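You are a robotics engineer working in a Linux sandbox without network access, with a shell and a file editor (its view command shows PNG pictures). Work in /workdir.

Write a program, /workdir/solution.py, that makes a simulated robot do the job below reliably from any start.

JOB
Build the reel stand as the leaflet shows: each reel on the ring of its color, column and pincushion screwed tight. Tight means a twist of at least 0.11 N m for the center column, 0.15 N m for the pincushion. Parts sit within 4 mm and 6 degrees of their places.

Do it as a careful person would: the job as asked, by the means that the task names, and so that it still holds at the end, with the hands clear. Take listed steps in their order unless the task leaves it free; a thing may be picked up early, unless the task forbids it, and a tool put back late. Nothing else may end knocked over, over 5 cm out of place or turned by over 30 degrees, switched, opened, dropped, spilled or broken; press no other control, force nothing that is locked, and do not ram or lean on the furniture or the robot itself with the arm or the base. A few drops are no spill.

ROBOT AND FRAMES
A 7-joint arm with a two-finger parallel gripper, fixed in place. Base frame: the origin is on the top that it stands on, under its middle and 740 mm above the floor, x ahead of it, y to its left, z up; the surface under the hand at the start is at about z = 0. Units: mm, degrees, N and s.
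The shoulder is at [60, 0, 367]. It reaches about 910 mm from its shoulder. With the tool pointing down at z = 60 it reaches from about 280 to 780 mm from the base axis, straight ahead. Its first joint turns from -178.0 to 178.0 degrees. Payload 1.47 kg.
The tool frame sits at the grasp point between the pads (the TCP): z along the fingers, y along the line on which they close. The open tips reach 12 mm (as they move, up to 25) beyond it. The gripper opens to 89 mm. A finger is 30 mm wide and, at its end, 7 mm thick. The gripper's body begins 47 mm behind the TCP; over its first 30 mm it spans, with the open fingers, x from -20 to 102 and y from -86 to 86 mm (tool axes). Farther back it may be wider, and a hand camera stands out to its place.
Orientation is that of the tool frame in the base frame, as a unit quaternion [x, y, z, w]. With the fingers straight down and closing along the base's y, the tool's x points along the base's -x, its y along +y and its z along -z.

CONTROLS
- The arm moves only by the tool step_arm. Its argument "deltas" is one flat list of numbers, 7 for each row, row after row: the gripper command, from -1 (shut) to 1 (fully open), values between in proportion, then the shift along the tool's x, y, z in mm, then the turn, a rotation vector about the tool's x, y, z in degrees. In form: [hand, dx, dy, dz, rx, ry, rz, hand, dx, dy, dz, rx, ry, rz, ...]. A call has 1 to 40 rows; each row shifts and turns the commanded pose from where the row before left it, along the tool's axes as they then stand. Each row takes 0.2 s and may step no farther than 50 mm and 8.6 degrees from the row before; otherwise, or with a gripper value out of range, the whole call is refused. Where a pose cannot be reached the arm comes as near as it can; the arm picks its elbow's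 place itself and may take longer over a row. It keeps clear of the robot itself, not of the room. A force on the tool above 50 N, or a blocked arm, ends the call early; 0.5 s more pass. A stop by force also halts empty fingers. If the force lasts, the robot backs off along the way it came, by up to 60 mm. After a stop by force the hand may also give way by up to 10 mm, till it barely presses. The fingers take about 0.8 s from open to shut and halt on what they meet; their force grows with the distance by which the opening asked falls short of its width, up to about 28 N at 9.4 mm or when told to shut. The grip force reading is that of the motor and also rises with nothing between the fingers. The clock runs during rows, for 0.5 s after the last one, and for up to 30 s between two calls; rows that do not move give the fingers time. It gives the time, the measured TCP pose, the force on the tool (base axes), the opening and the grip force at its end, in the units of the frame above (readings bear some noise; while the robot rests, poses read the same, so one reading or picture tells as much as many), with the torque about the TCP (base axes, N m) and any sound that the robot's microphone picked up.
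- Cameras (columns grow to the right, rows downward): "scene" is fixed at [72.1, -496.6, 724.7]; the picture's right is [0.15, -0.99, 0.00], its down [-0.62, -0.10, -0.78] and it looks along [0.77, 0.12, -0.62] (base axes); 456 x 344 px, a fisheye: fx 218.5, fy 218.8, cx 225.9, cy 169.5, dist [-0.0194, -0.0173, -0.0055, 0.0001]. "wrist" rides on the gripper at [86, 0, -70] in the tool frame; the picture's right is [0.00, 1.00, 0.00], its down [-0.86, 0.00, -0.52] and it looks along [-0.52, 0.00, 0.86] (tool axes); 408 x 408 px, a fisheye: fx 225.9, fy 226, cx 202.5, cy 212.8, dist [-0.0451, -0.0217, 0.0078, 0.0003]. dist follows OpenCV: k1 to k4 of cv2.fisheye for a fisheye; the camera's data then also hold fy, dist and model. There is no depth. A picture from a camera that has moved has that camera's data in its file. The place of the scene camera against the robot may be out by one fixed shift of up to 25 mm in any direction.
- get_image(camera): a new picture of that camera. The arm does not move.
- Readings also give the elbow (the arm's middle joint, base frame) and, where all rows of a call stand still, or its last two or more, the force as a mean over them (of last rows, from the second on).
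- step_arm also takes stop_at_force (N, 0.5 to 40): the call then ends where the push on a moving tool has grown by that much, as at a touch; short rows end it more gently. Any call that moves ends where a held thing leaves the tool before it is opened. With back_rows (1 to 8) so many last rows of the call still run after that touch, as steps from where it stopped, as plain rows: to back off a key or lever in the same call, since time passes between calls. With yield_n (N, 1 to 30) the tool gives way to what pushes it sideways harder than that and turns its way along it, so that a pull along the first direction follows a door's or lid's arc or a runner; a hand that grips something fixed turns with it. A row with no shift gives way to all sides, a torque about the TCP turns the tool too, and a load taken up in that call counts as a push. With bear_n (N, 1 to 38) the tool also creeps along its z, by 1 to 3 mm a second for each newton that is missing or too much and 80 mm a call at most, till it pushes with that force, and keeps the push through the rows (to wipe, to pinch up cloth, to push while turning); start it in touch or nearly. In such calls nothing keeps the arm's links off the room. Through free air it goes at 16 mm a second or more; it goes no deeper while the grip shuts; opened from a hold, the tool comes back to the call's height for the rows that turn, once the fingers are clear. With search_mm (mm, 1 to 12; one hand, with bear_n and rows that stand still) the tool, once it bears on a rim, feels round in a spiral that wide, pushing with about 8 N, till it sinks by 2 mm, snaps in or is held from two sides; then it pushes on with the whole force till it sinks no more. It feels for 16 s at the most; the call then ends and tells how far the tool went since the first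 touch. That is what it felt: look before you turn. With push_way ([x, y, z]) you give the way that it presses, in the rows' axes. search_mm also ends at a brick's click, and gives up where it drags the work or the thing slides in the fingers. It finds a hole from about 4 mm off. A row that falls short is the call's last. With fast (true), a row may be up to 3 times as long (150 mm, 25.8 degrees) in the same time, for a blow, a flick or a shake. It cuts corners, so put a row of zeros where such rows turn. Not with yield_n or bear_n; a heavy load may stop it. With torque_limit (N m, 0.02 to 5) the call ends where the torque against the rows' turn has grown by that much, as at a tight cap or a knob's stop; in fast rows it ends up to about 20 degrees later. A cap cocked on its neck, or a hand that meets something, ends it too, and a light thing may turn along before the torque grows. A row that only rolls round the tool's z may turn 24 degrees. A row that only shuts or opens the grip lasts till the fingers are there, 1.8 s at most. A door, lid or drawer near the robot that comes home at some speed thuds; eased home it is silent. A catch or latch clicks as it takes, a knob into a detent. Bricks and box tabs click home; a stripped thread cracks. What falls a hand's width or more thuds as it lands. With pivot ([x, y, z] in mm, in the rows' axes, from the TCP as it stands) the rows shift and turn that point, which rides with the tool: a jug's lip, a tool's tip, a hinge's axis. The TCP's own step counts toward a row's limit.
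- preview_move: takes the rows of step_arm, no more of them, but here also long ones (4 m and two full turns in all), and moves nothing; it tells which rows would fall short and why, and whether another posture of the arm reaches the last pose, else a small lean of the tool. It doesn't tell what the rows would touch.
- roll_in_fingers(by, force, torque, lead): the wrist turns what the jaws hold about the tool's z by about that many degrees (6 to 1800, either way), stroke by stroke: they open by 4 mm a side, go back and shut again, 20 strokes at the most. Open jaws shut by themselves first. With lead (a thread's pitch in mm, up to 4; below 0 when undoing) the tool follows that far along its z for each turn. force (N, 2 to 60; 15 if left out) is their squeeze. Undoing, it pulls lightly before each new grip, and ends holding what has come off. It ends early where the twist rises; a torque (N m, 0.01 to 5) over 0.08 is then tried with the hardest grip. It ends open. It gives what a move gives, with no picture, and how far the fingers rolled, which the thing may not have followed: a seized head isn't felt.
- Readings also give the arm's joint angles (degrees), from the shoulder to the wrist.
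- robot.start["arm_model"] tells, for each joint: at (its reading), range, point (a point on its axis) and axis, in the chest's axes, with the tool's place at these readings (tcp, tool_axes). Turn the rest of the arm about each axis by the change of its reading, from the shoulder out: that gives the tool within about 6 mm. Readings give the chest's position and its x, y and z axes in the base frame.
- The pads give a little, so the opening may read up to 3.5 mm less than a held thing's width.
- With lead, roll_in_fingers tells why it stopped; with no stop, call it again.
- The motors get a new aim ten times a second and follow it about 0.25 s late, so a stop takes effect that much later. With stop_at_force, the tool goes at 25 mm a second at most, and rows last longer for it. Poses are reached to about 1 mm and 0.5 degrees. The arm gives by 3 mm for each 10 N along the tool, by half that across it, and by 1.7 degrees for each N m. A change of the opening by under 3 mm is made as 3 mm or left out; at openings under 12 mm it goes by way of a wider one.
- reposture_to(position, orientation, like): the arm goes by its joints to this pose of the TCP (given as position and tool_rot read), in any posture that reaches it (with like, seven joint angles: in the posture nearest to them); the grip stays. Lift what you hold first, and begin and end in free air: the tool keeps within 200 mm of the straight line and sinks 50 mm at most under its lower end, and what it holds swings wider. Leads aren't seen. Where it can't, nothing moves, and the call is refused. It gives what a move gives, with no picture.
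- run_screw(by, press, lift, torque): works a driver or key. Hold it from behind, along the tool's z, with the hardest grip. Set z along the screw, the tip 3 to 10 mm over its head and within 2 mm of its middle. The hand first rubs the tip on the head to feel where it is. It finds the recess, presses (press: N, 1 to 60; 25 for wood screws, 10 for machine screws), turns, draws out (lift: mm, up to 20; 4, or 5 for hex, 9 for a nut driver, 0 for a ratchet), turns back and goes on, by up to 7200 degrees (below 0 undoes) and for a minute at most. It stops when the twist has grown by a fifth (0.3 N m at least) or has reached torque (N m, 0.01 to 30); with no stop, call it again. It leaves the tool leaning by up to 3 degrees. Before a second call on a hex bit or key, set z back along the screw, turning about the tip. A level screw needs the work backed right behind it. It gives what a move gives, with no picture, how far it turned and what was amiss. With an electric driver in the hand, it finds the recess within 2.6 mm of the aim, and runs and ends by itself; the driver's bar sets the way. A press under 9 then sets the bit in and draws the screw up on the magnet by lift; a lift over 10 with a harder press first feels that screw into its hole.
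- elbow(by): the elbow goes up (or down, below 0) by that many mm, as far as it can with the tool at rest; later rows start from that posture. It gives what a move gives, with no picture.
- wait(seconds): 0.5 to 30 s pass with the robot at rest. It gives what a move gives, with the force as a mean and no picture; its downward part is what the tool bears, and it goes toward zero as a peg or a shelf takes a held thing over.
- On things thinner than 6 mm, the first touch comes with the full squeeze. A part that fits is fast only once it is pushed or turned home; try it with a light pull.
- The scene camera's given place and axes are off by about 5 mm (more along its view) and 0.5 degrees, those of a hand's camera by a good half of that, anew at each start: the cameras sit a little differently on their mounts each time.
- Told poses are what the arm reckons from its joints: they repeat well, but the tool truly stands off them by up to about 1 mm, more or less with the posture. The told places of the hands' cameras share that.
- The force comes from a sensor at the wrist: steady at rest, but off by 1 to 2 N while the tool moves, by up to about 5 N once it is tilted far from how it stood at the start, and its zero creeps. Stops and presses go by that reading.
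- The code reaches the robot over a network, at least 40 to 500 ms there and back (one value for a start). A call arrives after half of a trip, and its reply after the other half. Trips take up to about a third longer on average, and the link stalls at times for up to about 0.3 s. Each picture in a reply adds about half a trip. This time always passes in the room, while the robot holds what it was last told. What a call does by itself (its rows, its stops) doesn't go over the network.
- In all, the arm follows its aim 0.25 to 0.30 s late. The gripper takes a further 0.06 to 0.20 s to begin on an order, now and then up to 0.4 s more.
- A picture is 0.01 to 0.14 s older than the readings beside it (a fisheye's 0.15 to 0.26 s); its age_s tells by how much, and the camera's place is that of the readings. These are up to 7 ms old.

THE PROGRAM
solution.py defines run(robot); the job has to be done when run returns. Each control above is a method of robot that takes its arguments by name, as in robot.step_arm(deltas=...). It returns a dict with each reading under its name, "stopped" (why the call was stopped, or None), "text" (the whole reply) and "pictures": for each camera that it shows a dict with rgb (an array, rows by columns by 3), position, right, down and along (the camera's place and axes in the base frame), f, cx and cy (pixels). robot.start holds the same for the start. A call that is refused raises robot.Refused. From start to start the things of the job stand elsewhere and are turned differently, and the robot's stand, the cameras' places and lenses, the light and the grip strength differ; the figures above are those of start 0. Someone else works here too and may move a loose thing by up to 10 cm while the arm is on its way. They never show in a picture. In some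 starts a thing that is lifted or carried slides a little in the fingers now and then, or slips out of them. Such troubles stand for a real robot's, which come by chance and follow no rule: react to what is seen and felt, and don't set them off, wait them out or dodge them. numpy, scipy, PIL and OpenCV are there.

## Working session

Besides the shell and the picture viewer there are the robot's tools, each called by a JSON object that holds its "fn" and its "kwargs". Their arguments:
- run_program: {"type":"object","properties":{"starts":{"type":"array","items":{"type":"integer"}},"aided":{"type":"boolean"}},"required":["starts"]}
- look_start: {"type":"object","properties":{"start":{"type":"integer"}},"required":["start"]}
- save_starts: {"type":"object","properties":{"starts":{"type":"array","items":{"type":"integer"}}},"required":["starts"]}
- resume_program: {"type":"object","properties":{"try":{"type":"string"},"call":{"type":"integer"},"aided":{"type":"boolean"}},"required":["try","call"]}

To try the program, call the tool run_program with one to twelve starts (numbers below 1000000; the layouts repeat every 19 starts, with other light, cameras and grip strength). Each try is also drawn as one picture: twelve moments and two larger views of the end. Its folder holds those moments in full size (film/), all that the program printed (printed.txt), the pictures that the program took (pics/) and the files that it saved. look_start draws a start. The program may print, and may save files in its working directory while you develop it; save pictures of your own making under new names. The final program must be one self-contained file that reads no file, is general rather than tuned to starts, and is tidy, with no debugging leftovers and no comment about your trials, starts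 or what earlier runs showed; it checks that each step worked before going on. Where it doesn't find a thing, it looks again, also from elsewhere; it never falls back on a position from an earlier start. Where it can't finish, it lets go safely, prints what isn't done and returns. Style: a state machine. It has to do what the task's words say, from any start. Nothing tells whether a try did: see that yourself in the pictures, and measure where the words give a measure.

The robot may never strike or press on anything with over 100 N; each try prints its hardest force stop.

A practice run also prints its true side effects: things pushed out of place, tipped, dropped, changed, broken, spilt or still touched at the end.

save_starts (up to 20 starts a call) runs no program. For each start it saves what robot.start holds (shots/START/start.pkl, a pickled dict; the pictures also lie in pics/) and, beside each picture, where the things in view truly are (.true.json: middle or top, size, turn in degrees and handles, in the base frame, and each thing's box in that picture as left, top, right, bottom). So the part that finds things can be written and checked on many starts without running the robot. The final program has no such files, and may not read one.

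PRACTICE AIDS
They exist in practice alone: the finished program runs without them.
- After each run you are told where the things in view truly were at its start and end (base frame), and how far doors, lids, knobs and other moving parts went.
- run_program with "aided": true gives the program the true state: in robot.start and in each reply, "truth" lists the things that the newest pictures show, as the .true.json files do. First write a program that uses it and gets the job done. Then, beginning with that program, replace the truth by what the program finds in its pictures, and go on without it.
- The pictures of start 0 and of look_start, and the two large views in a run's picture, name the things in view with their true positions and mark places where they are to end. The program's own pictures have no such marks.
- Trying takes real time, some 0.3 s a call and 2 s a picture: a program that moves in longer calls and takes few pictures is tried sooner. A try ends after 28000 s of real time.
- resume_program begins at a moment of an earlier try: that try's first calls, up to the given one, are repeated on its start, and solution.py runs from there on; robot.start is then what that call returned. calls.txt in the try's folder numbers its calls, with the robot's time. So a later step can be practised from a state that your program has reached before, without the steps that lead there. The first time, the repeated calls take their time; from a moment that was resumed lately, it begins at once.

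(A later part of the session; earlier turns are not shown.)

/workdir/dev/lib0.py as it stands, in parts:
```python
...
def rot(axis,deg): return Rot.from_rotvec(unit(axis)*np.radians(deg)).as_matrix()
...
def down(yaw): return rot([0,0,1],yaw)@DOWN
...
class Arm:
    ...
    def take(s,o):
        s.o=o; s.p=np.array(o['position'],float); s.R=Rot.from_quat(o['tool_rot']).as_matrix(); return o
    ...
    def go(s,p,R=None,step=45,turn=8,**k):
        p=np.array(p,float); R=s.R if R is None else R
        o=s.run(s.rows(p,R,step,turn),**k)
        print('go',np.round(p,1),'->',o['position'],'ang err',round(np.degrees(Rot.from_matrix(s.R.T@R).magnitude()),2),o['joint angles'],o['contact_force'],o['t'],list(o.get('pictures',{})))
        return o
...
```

```bash
cd /workdir; ls -R runs/003_start16 | head -80; head -c 7000 runs/003_start16/printed.txt; cat runs/003_start16/calls.txt | head -10
```

```text
runs/003_start16:
calls.txt
film
film.png
leaf0.pkl
leaf0.png
leaf1.pkl
leaf1.png
leaf2.pkl
leaf2.png
leaf3.pkl
leaf3.png
leaf4.pkl
leaf4.png
leaf5.pkl
leaf5.png
obj0.pkl
obj0.png
obj1.pkl
obj1.png
obj2.pkl
obj2.png
obj3.pkl
obj3.png
obj4.pkl
obj4.png
obj5.pkl
obj5.png
obj6.pkl
obj6.png
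pics
printed.txt
solution.py

runs/003_start16/film:
00_0s.png
01_7s.png
02_12s.png
03_19s.png
04_27s.png
05_32s.png
06_32s.png
07_38s.png
08_44s.png
09_50s.png
10_56s.png
11_57s.png

runs/003_start16/pics:
000_scene.json
000_scene.png
000_wrist.json
000_wrist.png
002_wrist.json
002_wrist.png
004_wrist.json
004_wrist.png
007_wrist.json
007_wrist.png
009_wrist.json
009_wrist.png
012_wrist.json
012_wrist.png
014_wrist.json
014_wrist.png
019_wrist.json
019_wrist.png
024_wrist.json
024_wrist.png
029_wrist.json
029_wrist.png
034_wrist.json
034_wrist.png
039_wrist.json
039_wrist.png
044_wrist.json
044_wrist.png
048_wrist.json
048_wrist.png
['Refused', 'start']
[{'name': 'brass rod', 'centre': [330.0, 560.0, 52.0], 'size': [6.0, 6.0, 87.0], 'yaw': 90.0, 'tilt': 0, 'foot_top_z': [8.0, 95.0]}, {'name': 'cotton reel', 'centre': [232.0, 499.0, 31.0], 'size': [35.0, 33.0, 46.0], 'yaw': 123.0, 'tilt': 0, 'foot_top_z': [8.0, 54.0]}, {'name': 'brass rod', 'centre': [330.0, 510.0, 52.0], 'size': [6.0, 6.0, 87.0], 'yaw': 90.0, 'tilt': 0, 'foot_top_z': [8.0, 95.0]}, {'name': 'cotton reel', 'centre': [210.0, 386.0, 17.0], 'size': [35.0, 33.0, 46.0], 'yaw': 172.0, 'tilt': 90, 'foot_top_z': [0.0, 33.0]}, {'name': 'brass rod', 'centre': [330.0, 460.0, 52.0], 'size': [6.0, 6.0, 87.0], 'yaw': 90.0, 'tilt': 0, 'foot_top_z': [8.0, 95.0]}, {'name': 'cotton reel', 'centre': [257.0, 640.0, 23.0], 'size': [35.0, 33.0, 46.0], 'yaw': 167.0, 'tilt': 0, 'foot_top_z': [0.0, 46.0]}, {'name': 'top plate', 'centre': [293.0, -3.0, 26.0], 'size': [108.0, 106.0, 18.0], 'yaw': -88.0, 'tilt': 0, 'foot_top_z': [17.0, 35.0]}, {'name': 'thimble', 'centre': [219.0, 45.0, 19.0], 'size': [20.0, 19.0, 22.0], 'yaw': 92.0, 'tilt': 0, 'foot_top_z': [8.0, 31.0]}, {'name': 'center column', 'centre': [377.0, -7.0, 21.0], 'size':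 [27.0, 26.0, 90.0], 'yaw': -148.0, 'tilt': 90, 'foot_top_z': [6.0, 36.0]}, {'name': 'pincushion', 'centre': [245.0, 111.0, 31.0], 'size': [56.0, 56.0, 45.0], 'yaw': 92.0, 'tilt': 0, 'foot_top_z': [8.0, 53.0]}, {'name': 'stand foot', 'centre': [280.0, 280.0, 21.0], 'size': [172.0, 172.0, 41.0], 'yaw': -90.0, 'tilt': 0, 'foot_top_z': [0.0, 41.0]}, {'name': 'reel board', 'centre': [290.0, 510.0, 16.0], 'size': [190.0, 150.0, 32.0], 'yaw': -90.0, 'tilt': 0, 'foot_top_z': [0.0, 32.0]}, {'name': 'stand leaflet', 'centre': [567.0, 49.0, 133.0], 'size': [420.0, 193.0, 265.0], 'yaw': -91.0, 'tilt': 0, 'foot_top_z': [0.0, 265.0]}, {'name': 'top parts board', 'centre': [292.0, 42.0, 9.0], 'size': [220.0, 180.0, 17.0], 'yaw': -88.0, 'tilt': 0, 'foot_top_z': [0.0, 17.0]}, {'name': 'small neck band', 'centre': [450.0, 598.0, 2.0], 'corners': [[418.0, 683.0, 1.0], [415.0, 518.0, 1.0], [484.0, 519.0, 2.0], [484.0, 683.0, 1.0]], 'top_z': 3.0, 'own_corners': [[415.0, 518.0, 1.0], [481.0, 518.0, 1.0], [484.0, 519.0, 2.0], [417.0, 518.0, 3.0]], 'lies_open': 0.56}]
go [498.7 190.  294.4] -> [498.8, 190.7, 294.7] ang err 0.29 [27.6, -3.2, -2.4, 129.4, -7.4, 43.5, -149.8] [0.0, 0.2, 0.0] 2.4 []
t: 2.4
position: [498.8, 190.7, 294.7]
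tool_rot: [0.0, 0.995, 0.0, 0.102]
contact_force: [0.0, 0.2, 0.0]
wrist_torque: [-0.04, -0.03, 0.0]
width: 88.8
grip_force: 0.0
joint angles: [27.6, -3.2, -2.4, 129.4, -7.4, 43.5, -149.8]
elbow: [92.9, 14.9, 663.1]
joints allow a turn about the tool's z of: [320.0, -20.0]
chest position: [-0.1, -0.1, 366.9]
chest axes: [[1.0, 0.0, 0.0], [0.0, 1.0, 0.0], [0.0, 0.0, 1.0]]
go [443.7 190.  204.4] -> [443.6, 190.6, 204.3] ang err 0.24 [28.1, -2.0, -0.5, 145.4, -12.7, 26.4, -141.4] [0.1, 0.5, 0.0] 4.4 []
t: 4.4
position: [443.6, 190.6, 204.3]
tool_rot: [0.001, 0.994, 0.001, 0.106]
contact_force: [0.1, 0.5, 0.0]
wrist_torque: [-0.08, 0.0, -0.01]
width: 88.8
grip_force: 0.0
joint angles: [28.1, -2.0, -0.5, 145.4, -12.7, 26.4, -141.4]
elbow: [96.9, 19.0, 662.0]
joints allow a turn about the tool's z of: [310.0, -30.0]
chest position: [-0.1, -0.1, 366.9]
chest axes: [[1.0, 0.0, 0.0], [0.0, 1.0, 0.0], [0.0, 0.0, 1.0]]
go [498.7  50.  294.4] -> [498.1, 49.0, 295.1] ang err 0.31 [20.4, -11.5, -13.3, 138.1, -6.0, 41.1, -168.6] [-0.2, 0.4, 0.1] 6.9 []
t: 6.9
position: [498.1, 49.0, 295.1]
tool_rot: [0.001, 0.994, 0.002, 0.106]
contact_force: [-0.2, 0.4, 0.1]
wrist_torque: [-0.07, -0.05, 0.0]
width: 88.8
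grip_force: 0.0
joint angles: [20.4, -11.5, -13.3, 138.1, -6.0, 41.1, -168.6]
elbow: [57.2, -14.0, 663.8]
joints allow a turn about the tool's z of: [350.0, -10.0]
chest position: [-0.1, -0.1, 366.9]
chest axes: [[1.0, -0.0001, 0.0], [0.0001, 1.0, 0.0], [0.0, 0.0, 1.0]]
go [443.7  50.  204.4] -> [444.6, 49.5, 204.4] ang err 0.49 [19.5, -10.0, -12.5, 154.2, -9.7, 24.2, -164.4] [0.0, 0.3, 0.0] 9.8 []
t: 9.8
position: [444.6, 49.5, 204.4]
tool_rot: [0.0, 0.995, -0.004, 0.103]
contact_force: [0.0, 0.3, 0.0]
wrist_torque: [-0.04, -0.01, -0.01]
width: 88.8
grip_force: 0.0
joint angles: [19.5, -10.0, -12.5, 154.2, -9.7, 24.2, -164.4]
elbow: [63.0, -11.2, 663.8]
joints allow a turn about the tool's z of: [360.0, -10.0]
chest position: [-0.1, -0.1, 366.9]
chest axes: [[1.0, 0.0, 0.0], [0.0, 1.0, 0.0], [0.0, 0.0, 1.0]]
go [498.7 -90.  294.4] -> [499.5, -90.3, 294.3] ang err 0.42 [52.3, -20.6, -62.4, 135.6, -22.9, 44.3, -175.6] [-0.1, 0.4, 0.3] 12.2 []
t: 12.2
position: [499.5, -90.3, 294.3]
tool_rot: [-0.003, 0.994, 0.002, 0.105]
contact_force: [-0.1, 0.4, 0.3]
wrist_torque: [-0.06, -0.01, -0.01]
width: 88.8
grip_force: 0.0
joint angles: [52.3, -20.6, -62.4, 135.6, -22.9, 44.3, -175.6]
elbow: [48.1, -92.0, 650.2]
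joints allow a turn about the tool's z of: [360.0, -20.0]
chest position: [-0.1, -0.1, 366.9]
chest axes: [[1.0, 0.0, 0.0], [0.0, 1.0, 0.0], [0.0, 0.0, 1.0]]
go [443.7 -90.  204.4] -> [443.5, -89.6, 204.1] ang err 0.35 [56.7, -27.2, -75.4, 150.3, -44.4, 32.9, -162.3] [-0.1, 0.4, 0.2] 14.3 []
t: 14.3
position: [443.5, -89.6, 204.1]
tool_rot: [0.003, 0.995, 0.0, 0.104]
contact_force: [-0.1, 0.4, 0.2]
wrist_torque: [-0.07, -0.02, 0.0]
width: 88.8
grip_force: 0.1
joint angles: [56.7, -27.2, -75.4, 150.3, -44.4, 32.9, -162.3]
elbow: [35.0, -130.0, 633.9]
joints allow a turn about the tool's z of: [360.0, -30.0]
chest position: [-0.1, -0.1, 366.9]
chest axes: [[1.0, 0.0, 0.0], [0.0, 1.0, 0.0], [0.0, 0.0, 1.0]]
taken dict_keys(['stopped', 'text', 'taken', 'truth', 'pictures'])
go [300.  50. 250.] -> [300.0, 49.2, 249.7] ang err 0.63 [47.0, -51.6, -35.6, 164.5, -30.8, 64.2, -142.9] [0.1, 0.1, -0.1] 16.8 []
go [280. 280. 200.] -> [279.4, 280.6, 199.5] ang err 0.53 [76.8, -9.8, -25.3, 149.9, -6.2, 39.5, -123.4] [0.3, 0.1, 0.1] 19.1 []
go [310. 280. 110.] -> [310.0, 279.3, 110.1] ang err 0.16 [74.4, 10.7, -24.3, 148.6, 11.9, 21.9, -140.5] [0.3, 0.1, 0.2] 20.7 []
go [280. 280. 200.] -> [280.3, 280.9, 200.2] ang err 0.26 [80.6, -10.6, -29.3, 150.3, -8.2, 39.0, -121.9] [0.0, 0.0, 0.0] 23.7 []
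go [377.  -7. 200.] -> [377.1, -6.0, 200.1] ang err 0.28 [51.3, -27.8, -55.2, 156.0, -32.6, 45.7, -156.5] [-0.1, 0.3, 0.1] 26.8 []
go [407.  -7. 110.] -> [407.1, -7.3, 109.9] ang err 0.43 [114.1, -13.4, -121.0, 152.9, -29.9, 23.1, -159.4] [0.3, -0.1, 0.3] 28.6 []
go [377.  -7. 200.] -> [376.6, -7.0, 199.8] ang err 0.49 [52.6, -29.4, -57.0, 156.2, -34.7, 46.1, -155.5] [0.0, -0.1, 0.3] 30.8 []
go [293.  -3. 200.] -> [292.6, -2.7, 200.5] ang err 0.41 [37.0, -49.7, -44.7, 170.4, -40.1, 57.0, -150.6] [0.3, 0.1, -0.1] 32.1 []
go [323.  -3. 120.] -> [322.2, -2.8, 120.1] ang err 0.53 [53.4, -17.9, -65.2, 168.2, -40.4, 25.5, -153.3] [0.8, 0.2, 0.2] 33.6 []
go [293.  -3. 200.] -> [293.1, -2.8, 200.1] ang err 0.36 [36.8, -50.0, -45.0, 170.6, -40.4, 56.8, -151.2] [0.2, 0.1, 0.4] 35.5 []
go [245. 111. 200.] -> [245.5, 109.8, 200.0] ang err 0.11 [53.8, -49.3, -29.9, 174.6, -27.1 2.4 s step_arm
2 2.8 s get_image
3 4.4 s step_arm
4 4.9 s get_image
5 6.9 s step_arm
6 7.3 s get_image
7 9.8 s step_arm
8 10.2 s get_image
9 12.2 s step_arm
10 12.6 s get_image
```

```bash
cd /workdir; python3 -c "
import cv2,numpy as np
d='runs/003_start16/'
ims=[cv2.resize(cv2.rotate(cv2.imread(d+f'leaf{k}.png'),cv2.ROTATE_180),None,fx=1.6,fy=1.6,interpolation=cv2.INTER_CUBIC) for k in range(6)]
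cv2.imwrite('tmp/a.png',np.vstack([np.hstack(ims[0::2]),np.hstack(ims[1::2])]))
ims=[cv2.resize(cv2.imread(d+f'obj{k}.png'),None,fx=1.6,fy=1.6,interpolation=cv2.INTER_CUBIC) for k in range(6)]
cv2.imwrite('tmp/b.png',np.vstack([np.hstack(ims[0:3]),np.hstack(ims[3:])]))
"
```

```text
(no output)
```

View /workdir/tmp/a.png

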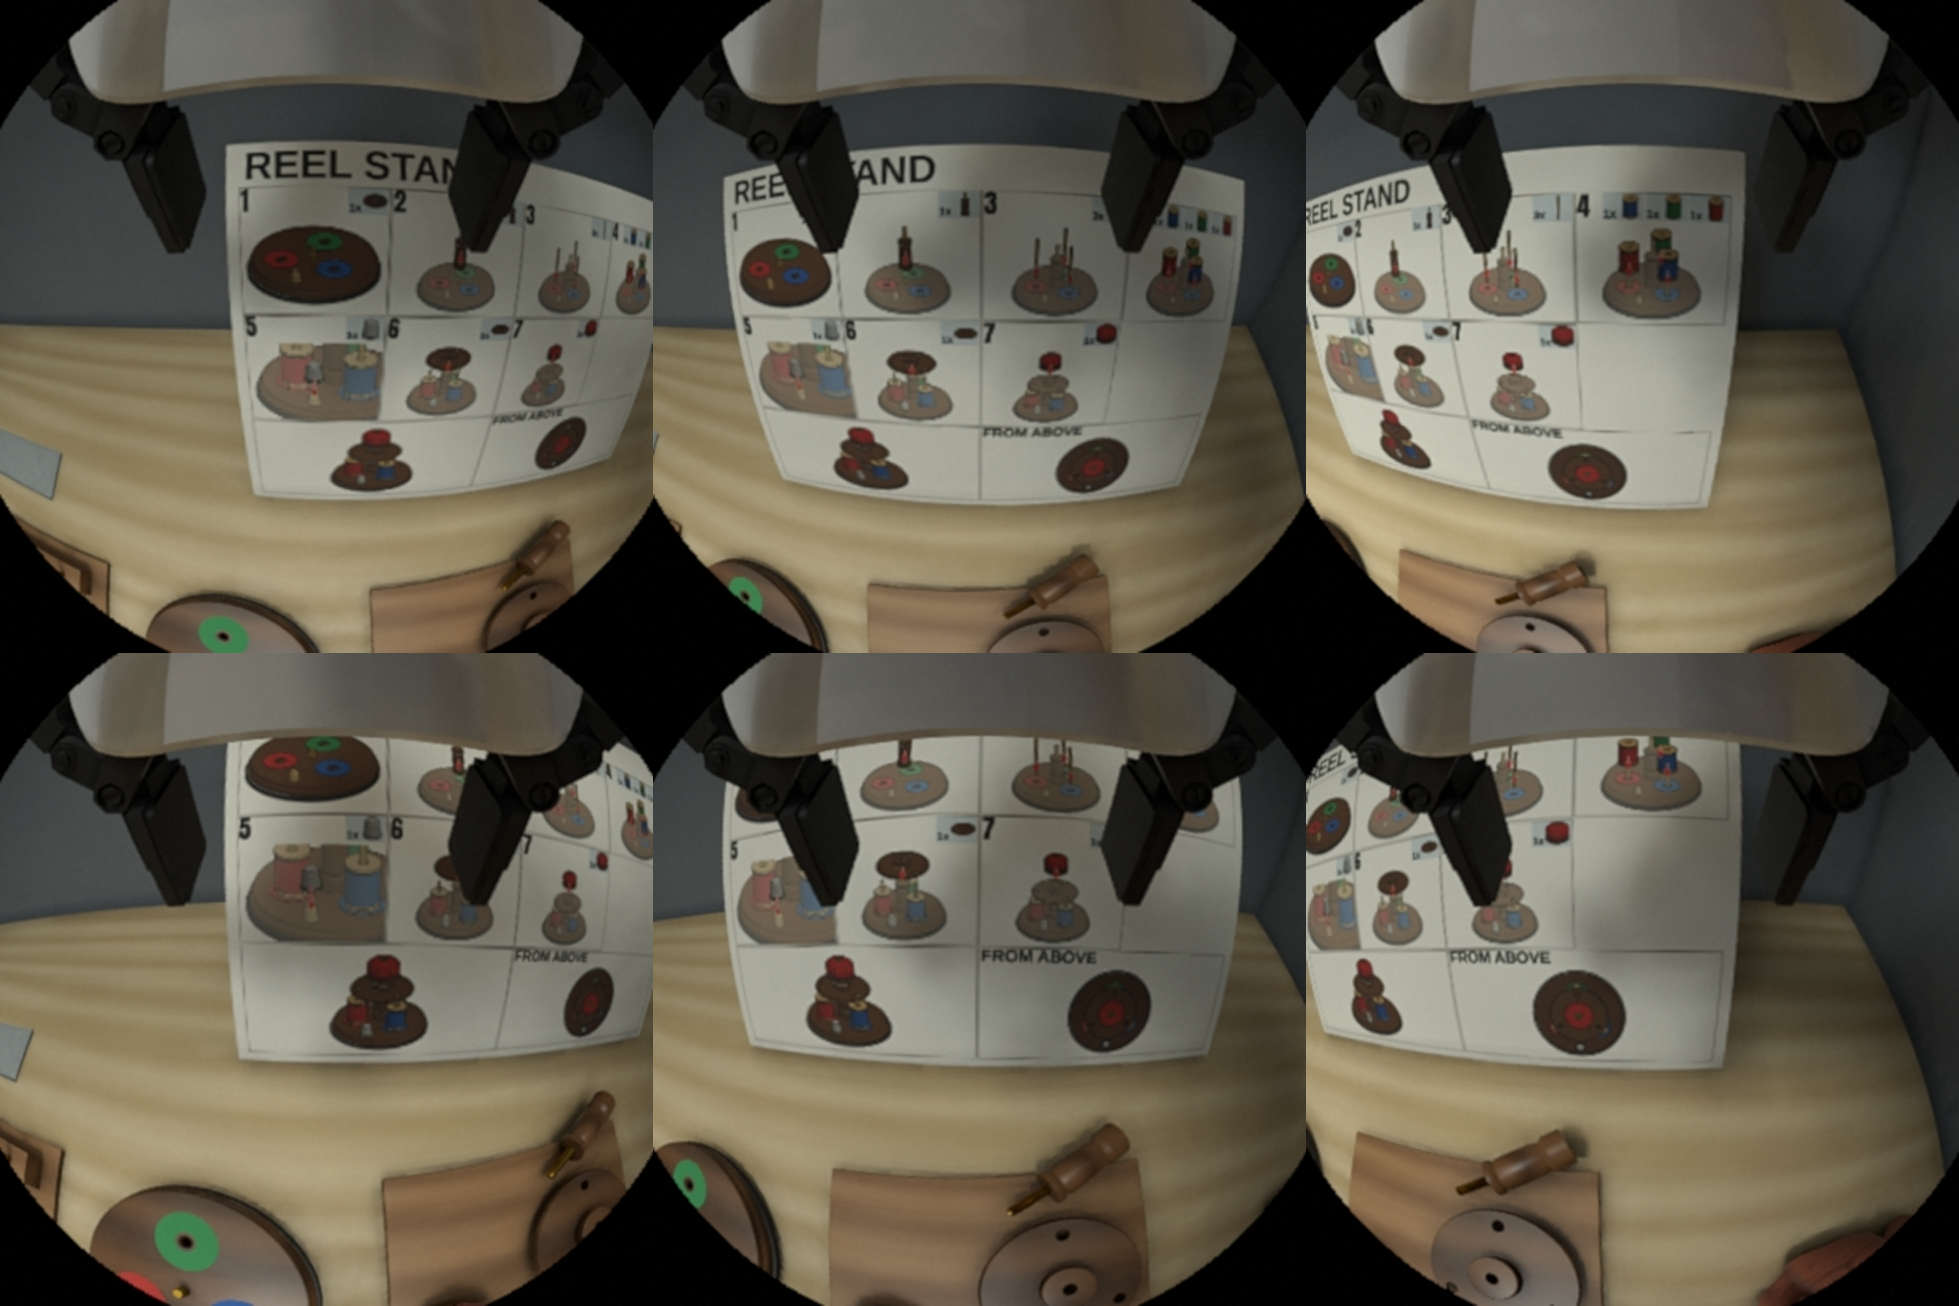

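View /workdir/tmp/b.png

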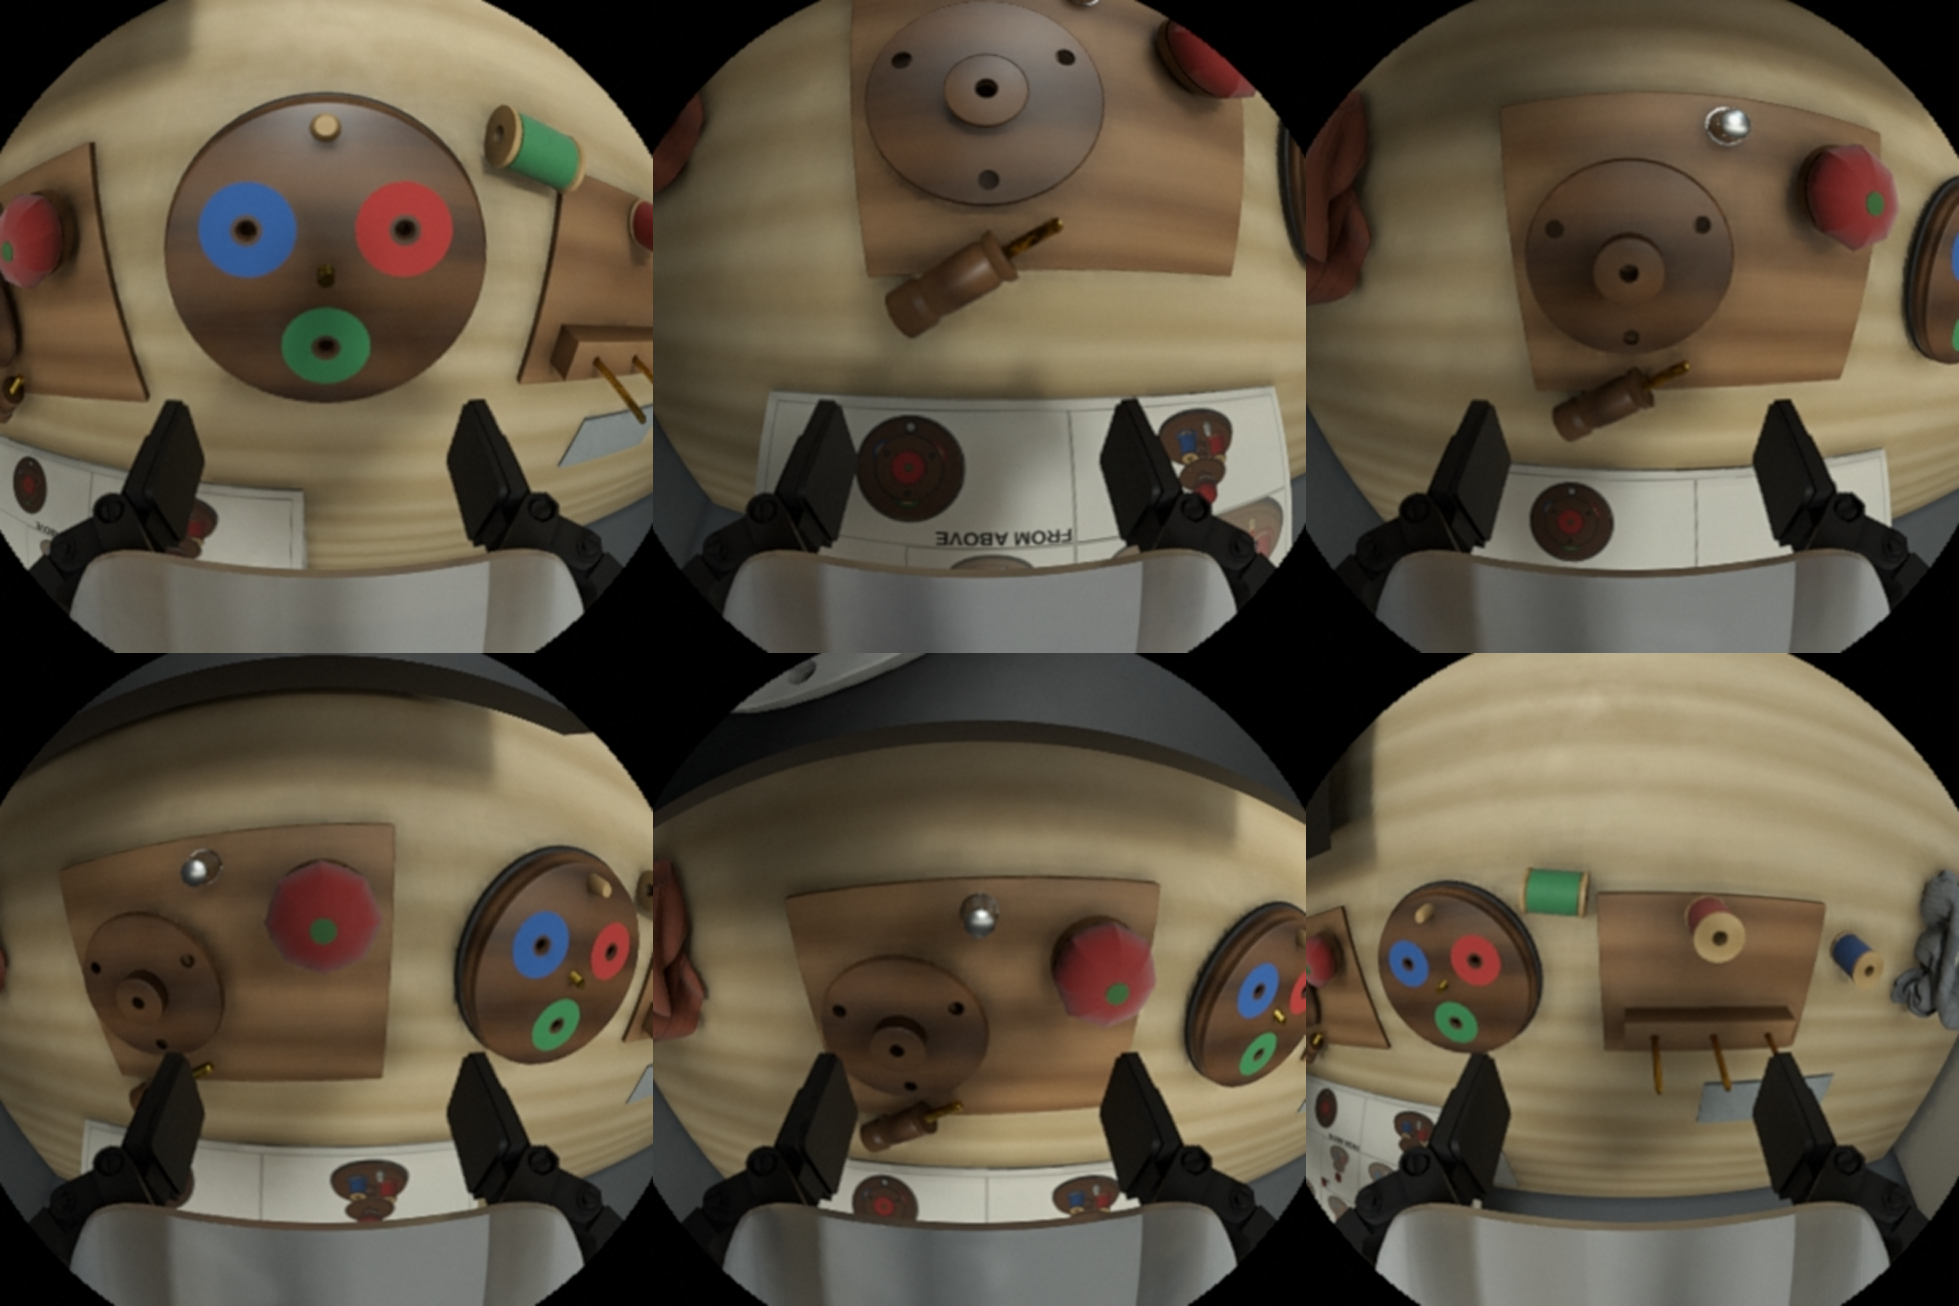

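View /workdir/runs/003_start16/film.png

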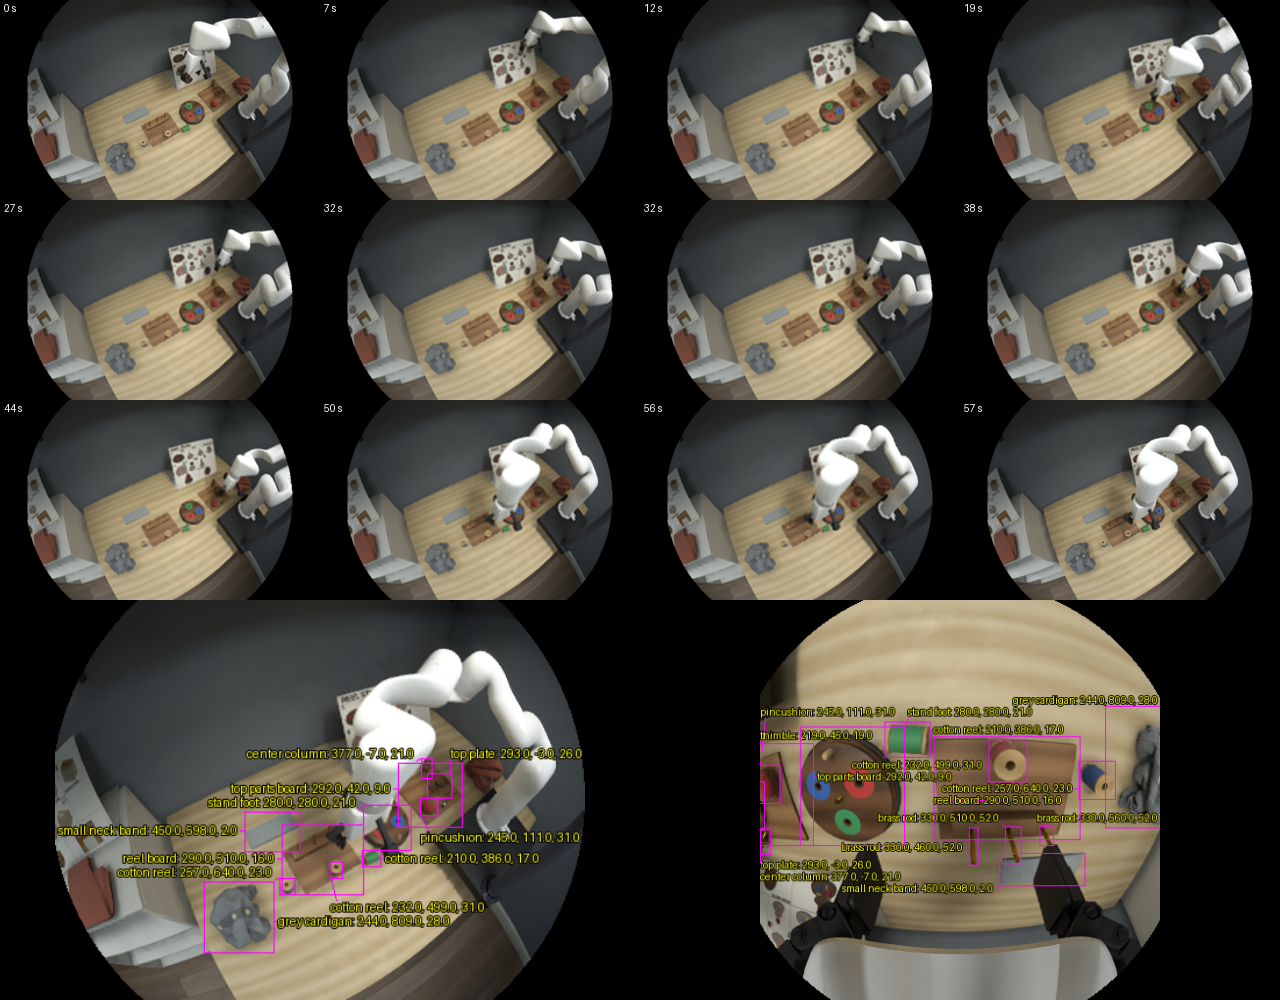

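{"fn": "save_starts", "kwargs": {"starts": [19,20,21,22,23,24,25,26,33,38,52]}}

```text
shots/19: start.pkl, pics/000_scene.true.json, pics/000_wrist.true.json
shots/20: start.pkl, pics/000_scene.true.json, pics/000_wrist.true.json
shots/21: start.pkl, pics/000_scene.true.json, pics/000_wrist.true.json
shots/22: start.pkl, pics/000_scene.true.json, pics/000_wrist.true.json
shots/23: start.pkl, pics/000_scene.true.json, pics/000_wrist.true.json
shots/24: start.pkl, pics/000_scene.true.json, pics/000_wrist.true.json
shots/25: start.pkl, pics/000_scene.true.json, pics/000_wrist.true.json
shots/26: start.pkl, pics/000_scene.true.json, pics/000_wrist.true.json
shots/33: start.pkl, pics/000_scene.true.json, pics/000_wrist.true.json
shots/38: start.pkl, pics/000_scene.true.json, pics/000_wrist.true.json
shots/52: start.pkl, pics/000_scene.true.json, pics/000_wrist.true.json
```

```bash
cd /workdir; cat > tmp/c.py <<'E'
import pickle,numpy as np,json
from scipy.spatial.transform import Rotation as Rot
np.set_printoptions(precision=3,suppress=True,linewidth=200)
for i in [0,1,2,3,4,5,19,20,21,33,38,52,14]:
    s=pickle.load(open(f'shots/{i}/start.pkl','rb'))
    w=s['pictures']['wrist']; R=Rot.from_quat(s['tool_rot']).as_matrix()
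    print(i,R.T@(w['position']-s['position']),R.T@w['along'],R.T@w['right'],w['f'],w['fy'],w['cx'],w['cy'],w['dist'],s['position'])
for i in [0,19,38,2,21,14,33,52]:
    print(i,[(t['name'],t['centre'],t.get('yaw'),t.get('tilt')) for t in json.load(open(f'shots/{i}/pics/000_wrist.true.json'))['things'] if t['name'] in('center column','pincushion','cotton reel','stand foot')])
# arm model brought to zero joints
for i in [0,1,2,3]:
    s=pickle.load(open(f'shots/{i}/start.pkl','rb')); m=s['arm_model']
    P=np.array(m['point']);A=np.array(m['axis']);t=np.array(m['tcp']);T=np.array(m['tool_axes'])
    for j in range(7):
        Rj=Rot.from_rotvec(-A[j]/np.linalg.norm(A[j])*np.radians(m['at'][j])).as_matrix()
        P[j+1:]=(P[j+1:]-P[j])@Rj.T+P[j];A[j+1:]=A[j+1:]@Rj.T;t=Rj@(t-P[j])+P[j];T=T@Rj.T
    print(np.hstack([P,A]),t,T.ravel())
E
python3 tmp/c.py
```

```text
0 [ 86.543  -0.241 -69.828] [-0.517 -0.     0.856] [0. 1. 0.] 225.9 226.0 202.5 212.8 [-0.045 -0.022  0.008  0.   ] [-35.3, -473.2, 311.0]
1 [ 86.2  -0.3 -69.8] [-0.518  0.     0.855] [-0.001  1.    -0.001] 225.9 226.0 202.5 212.8 [-0.045 -0.022  0.008  0.   ] [461.1, -39.2, 266.5]
2 [ 86.061   0.128 -69.972] [-0.517  0.     0.856] [0.001 1.    0.   ] 225.9 226.0 202.5 212.8 [-0.045 -0.022  0.008  0.   ] [533.5, 29.9, 252.1]
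3 [ 86.3     0.439 -69.699] [-0.517 -0.003  0.856] [-0.002  1.     0.002] 225.9 226.0 202.5 212.8 [-0.045 -0.022  0.008  0.   ] [441.3, 140.4, 343.8]
4 [ 86.1    0.14 -69.8 ] [-0.517 -0.     0.856] [0.001 1.    0.001] 225.9 226.0 202.5 212.8 [-0.045 -0.022  0.008  0.   ] [167.4, -332.1, 266.8]
5 [ 86.36   -0.1   -70.173] [-0.516 -0.002  0.857] [-0.002  1.     0.001] 225.9 226.0 202.5 212.8 [-0.045 -0.022  0.008  0.   ] [461.0, -39.9, 282.9]
19 [ 86.501  -0.187 -69.901] [-0.516 -0.001  0.857] [-0.     1.     0.001] 225.9 226.0 202.5 212.8 [-0.045 -0.022  0.008  0.   ] [209.2, -373.8, 304.7]
20 [ 86.    0.  -70.1] [-0.517 -0.001  0.856] [-0.001  1.     0.001] 225.9 226.0 202.5 212.8 [-0.045 -0.022  0.008  0.   ] [369.4, 133.4, 320.7]
21 [ 86.8  -0.2 -70. ] [-0.518 -0.001  0.855] [-0.     1.     0.001] 225.9 226.0 202.5 212.8 [-0.045 -0.022  0.008  0.   ] [471.0, -41.9, 257.9]
33 [ 86.1  -0.1 -69.8] [-0.517 -0.001  0.856] [0.    1.    0.002] 225.9 226.0 202.5 212.8 [-0.045 -0.022  0.008  0.   ] [184.5, 355.8, 267.2]
38 [ 85.9   -0.16 -70.  ] [-0.518 -0.002  0.856] [-0.     1.     0.002] 225.9 226.0 202.5 212.8 [-0.045 -0.022  0.008  0.   ] [417.1, -118.5, 332.3]
52 [ 86.539  -0.3   -69.627] [-0.518 -0.001  0.855] [-0.001  1.    -0.   ] 225.9 226.0 202.5 212.8 [-0.045 -0.022  0.008  0.   ] [50.1, 495.9, 310.3]
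14 [ 86.5  -0.1 -70. ] [-0.516 -0.     0.857] [0.001 1.    0.001] 225.9 226.0 202.5 212.8 [-0.045 -0.022  0.008  0.   ] [276.8, 242.0, 276.1]
0 [('cotton reel', [260.0, -130.0, 31.0], 16.0, 0), ('cotton reel', [267.0, -272.0, 31.0], -14.0, 0), ('cotton reel', [166.0, -140.0, 23.0], 74.0, 0), ('center column', [406.0, -541.0, 13.0], 12.0, 90), ('pincushion', [253.0, -590.0, 31.0], 85.0, 0), ('stand foot', [280.0, -420.0, 21.0], -90.0, 0)]
19 [('cotton reel', [260.0, -130.0, 31.0], 16.0, 0), ('cotton reel', [267.0, -272.0, 31.0], -14.0, 0), ('cotton reel', [166.0, -140.0, 23.0], 74.0, 0), ('center column', [406.0, -541.0, 13.0], 12.0, 90), ('pincushion', [253.0, -590.0, 31.0], 85.0, 0), ('stand foot', [280.0, -420.0, 21.0], -90.0, 0)]
38 [('cotton reel', [260.0, -130.0, 31.0], 16.0, 0), ('cotton reel', [267.0, -272.0, 31.0], -14.0, 0), ('cotton reel', [166.0, -140.0, 23.0], 74.0, 0), ('center column', [406.0, -541.0, 13.0], 12.0, 90), ('pincushion', [253.0, -590.0, 31.0], 85.0, 0)]
2 [('cotton reel', [513.0, 246.0, 23.0], 37.0, 0), ('cotton reel', [317.0, 103.0, 23.0], 135.0, 0), ('cotton reel', [572.0, 203.0, 23.0], 173.0, 0), ('center column', [241.0, -294.0, 13.0], 126.0, 90), ('pincushion', [150.0, -129.0, 31.0], 48.0, 0), ('stand foot', [290.0, -35.0, 21.0], -135.0, 0)]
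21 [('cotton reel', [513.0, 246.0, 23.0], 37.0, 0), ('cotton reel', [318.0, 102.0, 23.0], 134.0, 0), ('cotton reel', [572.0, 203.0, 23.0], 173.0, 0), ('center column', [241.0, -294.0, 13.0], 126.0, 90), ('pincushion', [150.0, -129.0, 31.0], 48.0, 0), ('stand foot', [290.0, -35.0, 21.0], -135.0, 0)]
14 [('cotton reel', [174.0, 466.0, 31.0], -152.0, 0), ('cotton reel', [241.0, 390.0, 31.0], -136.0, 0), ('cotton reel', [215.0, 584.0, 17.0], -173.0, 90), ('center column', [373.0, -11.0, 13.0], 144.0, 90), ('pincushion', [357.0, 86.0, 28.0], 11.0, 40), ('stand foot', [230.0, 230.0, 21.0], -90.0, 0)]
33 [('cotton reel', [174.0, 466.0, 31.0], -152.0, 0), ('cotton reel', [241.0, 390.0, 31.0], -136.0, 0), ('cotton reel', [215.0, 584.0, 17.0], -173.0, 90), ('center column', [373.0, -11.0, 13.0], 144.0, 90), ('pincushion', [357.0, 86.0, 28.0], 11.0, 40), ('stand foot', [230.0, 230.0, 21.0], -90.0, 0)]
52 [('cotton reel', [174.0, 466.0, 31.0], -152.0, 0), ('cotton reel', [241.0, 390.0, 31.0], -136.0, 0), ('cotton reel', [215.0, 584.0, 17.0], -173.0, 90), ('center column', [374.0, -12.0, 13.0], 144.0, 90), ('pincushion', [357.0, 86.0, 28.0], 11.0, 40), ('stand foot', [230.0, 230.0, 21.0], -90.0, 0)]
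[[ 60.      0.      0.      0.      0.      1.   ]
 [ 60.      0.      0.      0.      1.      0.   ]
 [ 59.98   -0.    293.021  -0.      0.      1.   ]
 [112.513  -0.042 293.053   0.      1.     -0.   ]
 [ 35.046   0.002 635.594  -0.      0.      1.   ]
 [ 35.046   0.002 635.594   0.      1.     -0.   ]
 [-40.939   0.005 732.556   0.      0.      1.   ]] [-40.903  -0.037 882.356] [-1.  0.  0. -0. -1.  0.  0.  0.  1.]
[[ 60.      0.      0.      0.      0.      1.   ]
 [ 60.      0.      0.     -0.      1.      0.   ]
 [ 60.043  -0.004 293.012  -0.      0.      1.   ]
 [112.555  -0.003 293.036   0.      1.      0.   ]
 [ 35.136  -0.073 635.506   0.     -0.      1.   ]
 [ 35.136  -0.073 635.506   0.      1.      0.   ]
 [-40.899  -0.14  732.424   0.     -0.      1.   ]] [-40.939  -0.163 882.224] [-1.  0.  0. -0. -1. -0.  0. -0.  1.]
[[ 60.      0.      0.      0.      0.      1.   ]
 [ 60.      0.      0.     -0.      1.      0.   ]
 [ 59.988   0.045 293.051  -0.     -0.      1.   ]
 [112.399   0.014 293.033  -0.      1.      0.   ]
 [ 34.895  -0.038 635.558  -0.     -0.      1.   ]
 [ 34.895  -0.038 635.558  -0.      1.      0.   ]
 [-41.122   0.017 732.508  -0.     -0.      1.   ]] [-41.076   0.084 882.308] [-1. -0. -0.  0. -1. -0. -0. -0.  1.]
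[[ 60.      0.      0.      0.      0.      1.   ]
 [ 60.      0.      0.     -0.      1.      0.   ]
 [ 60.089  -0.047 293.035   0.     -0.      1.   ]
 [112.514  -0.05  293.021  -0.      1.      0.   ]
 [ 35.101  -0.078 635.535   0.      0.      1.   ]
 [ 35.101  -0.078 635.535   0.      1.      0.   ]
 [-40.963  -0.107 732.531   0.      0.      1.   ]] [-40.933  -0.051 882.331] [-1.  0.  0. -0. -1.  0.  0.  0.  1.]
```

```bash
cd /workdir; cat > dev/kin0.py <<'E'

def rodrigues(w):
    return Rot.from_rotvec(w).as_matrix()
class Chain:
    def __init__(s,start):
        m=start['arm_model']
        P=np.array(m['point'],float);A=np.array(m['axis'],float);t=np.array(m['tcp'],float);T=np.array(m['tool_axes'],float).T
        A/=np.linalg.norm(A,axis=1)[:,None]
        for j in range(7):
            Rj=rot(A[j],-m['at'][j])
            P[j+1:]=(P[j+1:]-P[j])@Rj.T+P[j];A[j+1:]=A[j+1:]@Rj.T;t=Rj@(t-P[j])+P[j];T=Rj@T
        s.P=np.vstack([P,t])+[0,0,367.]; s.A=A; s.T=Rot.from_matrix(T).as_matrix()
        s.K=np.array([np.cross(np.eye(3),a) for a in A])
        s.lo,s.hi=np.radians(np.array(m['range'],float).T)
    def fk(s,q):
        n=len(q); R=np.tile(np.eye(3),(n,1,1)); p=np.tile(s.P[0],(n,1)); pts=[p]; ax=[]
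        for j in range(7):
            ax.append(R@s.A[j]); K=s.K[j]
            R=R@(np.eye(3)+np.sin(q[:,j])[:,None,None]*K+(1-np.cos(q[:,j]))[:,None,None]*(K@K))
            p=p+R@(s.P[j+1]-s.P[j]); pts.append(p)
        return np.stack(pts,1),np.stack(ax,1),R@s.T
    def ik(s,p,R,q=None,iters=40,margin=4):
        p=np.atleast_2d(p); R=R.reshape(-1,3,3)
        if q is None:
            w=p-200*R[:,:,2]; az=np.arctan2(w[:,1],w[:,0]-60)
            yaw=np.arctan2(-R[:,0,1],R[:,1,1])+np.pi
            q=np.tile(np.radians([0,15,0,125,0,40,0.]),(len(p),1)); q[:,0]=az
            q[:,6]=(az-yaw+np.pi)%(2*np.pi)-np.pi
        q=q.copy(); lo=s.lo+np.radians(margin); hi=s.hi-np.radians(margin)
        for it in range(iters):
            pts,ax,Rq=s.fk(q)
            e=np.hstack([(p-pts[:,7])/300,Rot.from_matrix(R@Rq.transpose(0,2,1)).as_rotvec()])
            J=np.concatenate([np.cross(ax,pts[:,7:]-pts[:,:7])/300,ax],2).transpose(0,2,1)
            z=np.zeros_like(q)
            if it<iters-6: z[:,2]=-0.3*q[:,2]; z[:,4]=-0.1*q[:,4]
            y=np.linalg.solve(J@J.transpose(0,2,1)+2e-3*np.eye(6),(e-(J@z[...,None])[...,0])[...,None])
            d=z+(J.transpose(0,2,1)@y)[...,0]
            d*=np.minimum(1,0.4/(np.abs(d).max(1,keepdims=True)+1e-9))
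            q=np.clip(q+d,lo,hi)
        return q,np.linalg.norm(e,axis=1)*300
E
cat dev/lib0.py dev/kin0.py > solution.py; cat >> solution.py <<'E'
def run(robot):
    a=Arm(robot); ch=Chain(robot.start)
    def rep(p,R):
        q,e=ch.ik(np.array(p,float),R)
        try:
            o=a.take(robot.reposture_to(position=[float(x) for x in p],orientation=Rot.from_matrix(R).as_quat().tolist(),like=np.degrees(q[0]).tolist()))
            print('rep',np.round(p),np.round(np.degrees(q[0]),1),e.round(2),'->',o['position'],o['joint angles'],o['t'],o['stopped'])
            return True
        except robot.Refused as ex: print('REF',np.round(p),np.round(np.degrees(q[0]),1),e,ex)
    def snap(n):
        o=a.snap(n); return o
    rep([280,280,250],down(200)); print(a.o['text'])
    k=0
    for yaw in (200,290,110,20,245):
        R=down(yaw)
        for z,off in((200,60),(100,20)):
            rep(np.array([280,280,z])+R[:,0]*off,R); snap(f'foot{k}'); k+=1
    # small moves
    for d in (0,0,0.3,0.3,0.3,0.3,0,0,-0.5,-0.5,0):
        o=a.take(robot.step_arm(deltas=[1,d,0,0,0,0,0])); print(d,o['position'],o['tool_rot'],o['joint angles'],o['t'])
    o=a.take(robot.wait(seconds=1)); print(o['text'])
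    for g in (0.5,0,-0.5,-0.8,-1,0.2,1):
        o=a.take(robot.step_arm(deltas=[g,0,0,0,0,0,0])); print(g,o['width'],o['grip_force'],o['position'],o['t']); snap(f'grip{g}')
    o=robot.preview_move(deltas=[1,0,0,-50,0,0,0,1,600,0,0,0,0,0]); print(o)
    o=robot.preview_move(deltas=[1,0,0,-50,0,0,0]); print(o)
    for name,t in dict(col=(377,-7,20),plate=(293,-3,30),pin=(245,111,40),thim=(219,45,20),reel=(232,499,40),lreel=(210,386,17),rod=(330,510,70)).items():
        az=np.degrees(np.arctan2(t[1],t[0]-60))
        k=0
        for yaw in (az+180,az+90,az+270):
            R=down(yaw)
            rep(np.array([t[0],t[1],220]),R)
            for z in (t[2]+110,t[2]+55):
                a.go(np.array([t[0],t[1],z]),R)
                snap(f'{name}{k}');k+=1
            a.go([t[0],t[1],220],R)
E
```

```text
(no output)
```

{"fn": "run_program", "kwargs": {"starts": [35], "aided": true}}

```text
start 35: the program ran to its end; ended at 213 s after 175 calls; force stops 0; side effects: none; picture: runs/005_start35/film.png
truly, at the start (base frame, mm): brass rod middle [330.0, 560.0, 52.0], turned 90.0 degrees; cotton reel middle [232.0, 499.0, 31.0], turned 123.0 degrees; brass rod middle [330.0, 510.0, 52.0], turned 90.0 degrees; cotton reel middle [210.0, 386.0, 17.0], turned 172.0 degrees; brass rod middle [330.0, 460.0, 52.0], turned 90.0 degrees; cotton reel middle [257.0, 640.0, 23.0], turned 167.0 degrees; top plate middle [293.0, -3.0, 26.0], turned -88.0 degrees; thimble middle [219.0, 45.0, 19.0], turned 92.0 degrees; center column middle [377.0, -7.0, 21.0], turned -148.0 degrees; pincushion middle [245.0, 111.0, 31.0], turned 92.0 degrees; stand foot middle [280.0, 280.0, 21.0], turned -90.0 degrees; reel board middle [290.0, 510.0, 16.0],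 turned -90.0 degrees
truly, at the end (base frame, mm): brass rod middle [330.0, 560.0, 52.0], turned 90.0 degrees; cotton reel middle [232.0, 499.0, 31.0], turned 123.0 degrees; brass rod middle [330.0, 510.0, 52.0], turned 90.0 degrees; cotton reel middle [210.0, 386.0, 17.0], turned 172.0 degrees; brass rod middle [330.0, 460.0, 52.0], turned 90.0 degrees; cotton reel middle [257.0, 640.0, 23.0], turned 167.0 degrees; top plate middle [293.0, -3.0, 26.0], turned -88.0 degrees; thimble middle [219.0, 45.0, 19.0], turned 92.0 degrees; center column middle [377.0, -7.0, 21.0], turned -148.0 degrees; pincushion middle [245.0, 111.0, 31.0], turned 92.0 degrees; reel board middle [290.0, 510.0, 16.0], turned -90.0 degrees; small neck band middle [450.0, 598.0, 2.0], its own corners [[415.0, 518.0, 1.0], [481.0, 518.0, 1.0], [484.0, 519.0, 2.0], [417.0, 518.0, 3.0]], 56% lying open; stand foot middle [280.0, 280.0, 21.0], turned -90.0 degrees; grey cardigan middle [244.0, 809.0, 28.0], its own corners (two of the hem, then the upper outer ends) [[253.0, 883.0, 3.0], [315.0, 730.0, 3.0], [243.0, 754.0, 5.0], [188.0, 811.0, 2.0]], the middle of its top edge [302.0, 836.0, 2.0], 16% lying open
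, 4.1, 137.6, -0.1, 43.8, 90.0] 177.3 None
go [210. 386. 127.] -> [209.9, 387.6, 127.2] ang err 0.37 [64.2, 12.1, 4.4, 140.7, -1.8, 27.0, 91.2] [0.6, 0.3, 0.3] 178.6 []
go [210. 386.  72.] -> [209.0, 384.7, 71.6] ang err 0.42 [67.0, 21.7, 1.5, 140.2, -1.0, 18.3, 90.9] [0.0, -0.3, 0.0] 180.0 []
go [210. 386. 220.] -> [209.9, 385.1, 220.3] ang err 0.29 [65.8, -1.6, 3.0, 138.0, -0.1, 43.4, 89.9] [0.2, 0.1, 0.3] 181.7 []
rep [210 386 220] [ 68.8  -1.3   0.  137.7  -0.   43.6 -90. ] [0.] -> [209.7, 386.0, 219.5] [63.8, -1.2, 4.9, 137.6, 0.2, 43.7, -90.3] 186.2 None
go [210. 386. 127.] -> [210.7, 386.6, 127.7] ang err 0.26 [67.4, 12.1, 1.2, 140.4, -0.3, 27.7, -89.9] [0.3, 0.2, 0.2] 187.5 []
go [210. 386.  72.] -> [209.8, 386.7, 72.0] ang err 0.6 [67.5, 21.7, 1.1, 140.3, -2.0, 17.6, -87.9] [0.4, 0.3, 0.0] 188.8 []
go [210. 386. 220.] -> [210.3, 384.7, 219.4] ang err 0.27 [64.7, -1.5, 3.9, 138.0, 0.5, 43.5, -90.7] [0.3, 0.6, 0.1] 190.8 []
rep [330 510 220] [62.1 26.7 -0.  99.3 -0.  54.   0. ] [0.] -> [330.3, 509.7, 219.6] [62.8, 26.8, -0.8, 99.2, 0.5, 54.2, -0.5] 193.5 None
go [330. 510. 180.] -> [330.0, 509.9, 180.4] ang err 0.13 [62.5, 30.1, -0.5, 100.9, 0.4, 49.1, -0.4] [0.5, 0.3, 0.2] 194.5 []
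go [330. 510. 125.] -> [329.9, 510.5, 124.9] ang err 0.2 [62.4, 35.9, -0.2, 102.0, 0.0, 42.1, 0.0] [0.4, 0.2, 0.4] 195.9 []
go [330. 510. 220.] -> [329.3, 509.2, 219.6] ang err 0.51 [61.9, 26.3, 0.3, 100.0, -0.4, 53.5, 0.7] [0.2, 0.0, 0.1] 197.4 []
rep [330 510 220] [62.1 26.7 -0.  99.3 -0.  54.  90. ] [0.] -> [330.0, 509.6, 219.9] [62.0, 26.6, 0.2, 99.5, -0.4, 53.8, 90.3] 200.1 None
go [330. 510. 180.] -> [329.9, 510.3, 180.0] ang err 0.49 [61.5, 30.3, 0.5, 100.7, 0.2, 49.2, 89.6] [0.4, -0.1, 0.3] 201.2 []
go [330. 510. 125.] -> [330.6, 510.2, 125.6] ang err 0.38 [61.9, 35.9, 0.2, 101.9, -0.3, 42.3, 90.6] [0.3, 0.4, 0.4] 202.5 []
go [330. 510. 220.] -> [328.3, 509.4, 218.7] ang err 0.29 [61.8, 26.3, 0.5, 100.1, -0.4, 53.3, 90.3] [0.2, 0.1, -0.3] 204.1 []
rep [330 510 220] [ 62.1  26.7  -0.   99.3  -0.   54.  -90. ] [0.] -> [329.3, 510.3, 219.9] [59.4, 26.6, 3.2, 99.5, -1.7, 53.8, -88.8] 208.5 None
go [330. 510. 180.] -> [330.5, 509.3, 179.7] ang err 0.27 [59.1, 30.1, 3.4, 101.2, -2.4, 48.8, -88.8] [0.5, 0.0, 0.1] 209.5 []
go [330. 510. 125.] -> [330.2, 510.6, 125.4] ang err 0.28 [59.0, 35.9, 3.5, 102.0, -3.3, 42.2, -87.6] [0.4, 0.3, 0.3] 210.9 []
go [330. 510. 220.] -> [330.3, 509.4, 219.7] ang err 0.2 [59.1, 26.8, 3.4, 99.2, -1.8, 54.2, -88.8] [0.3, 0.0, 0.0] 212.4 []
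```

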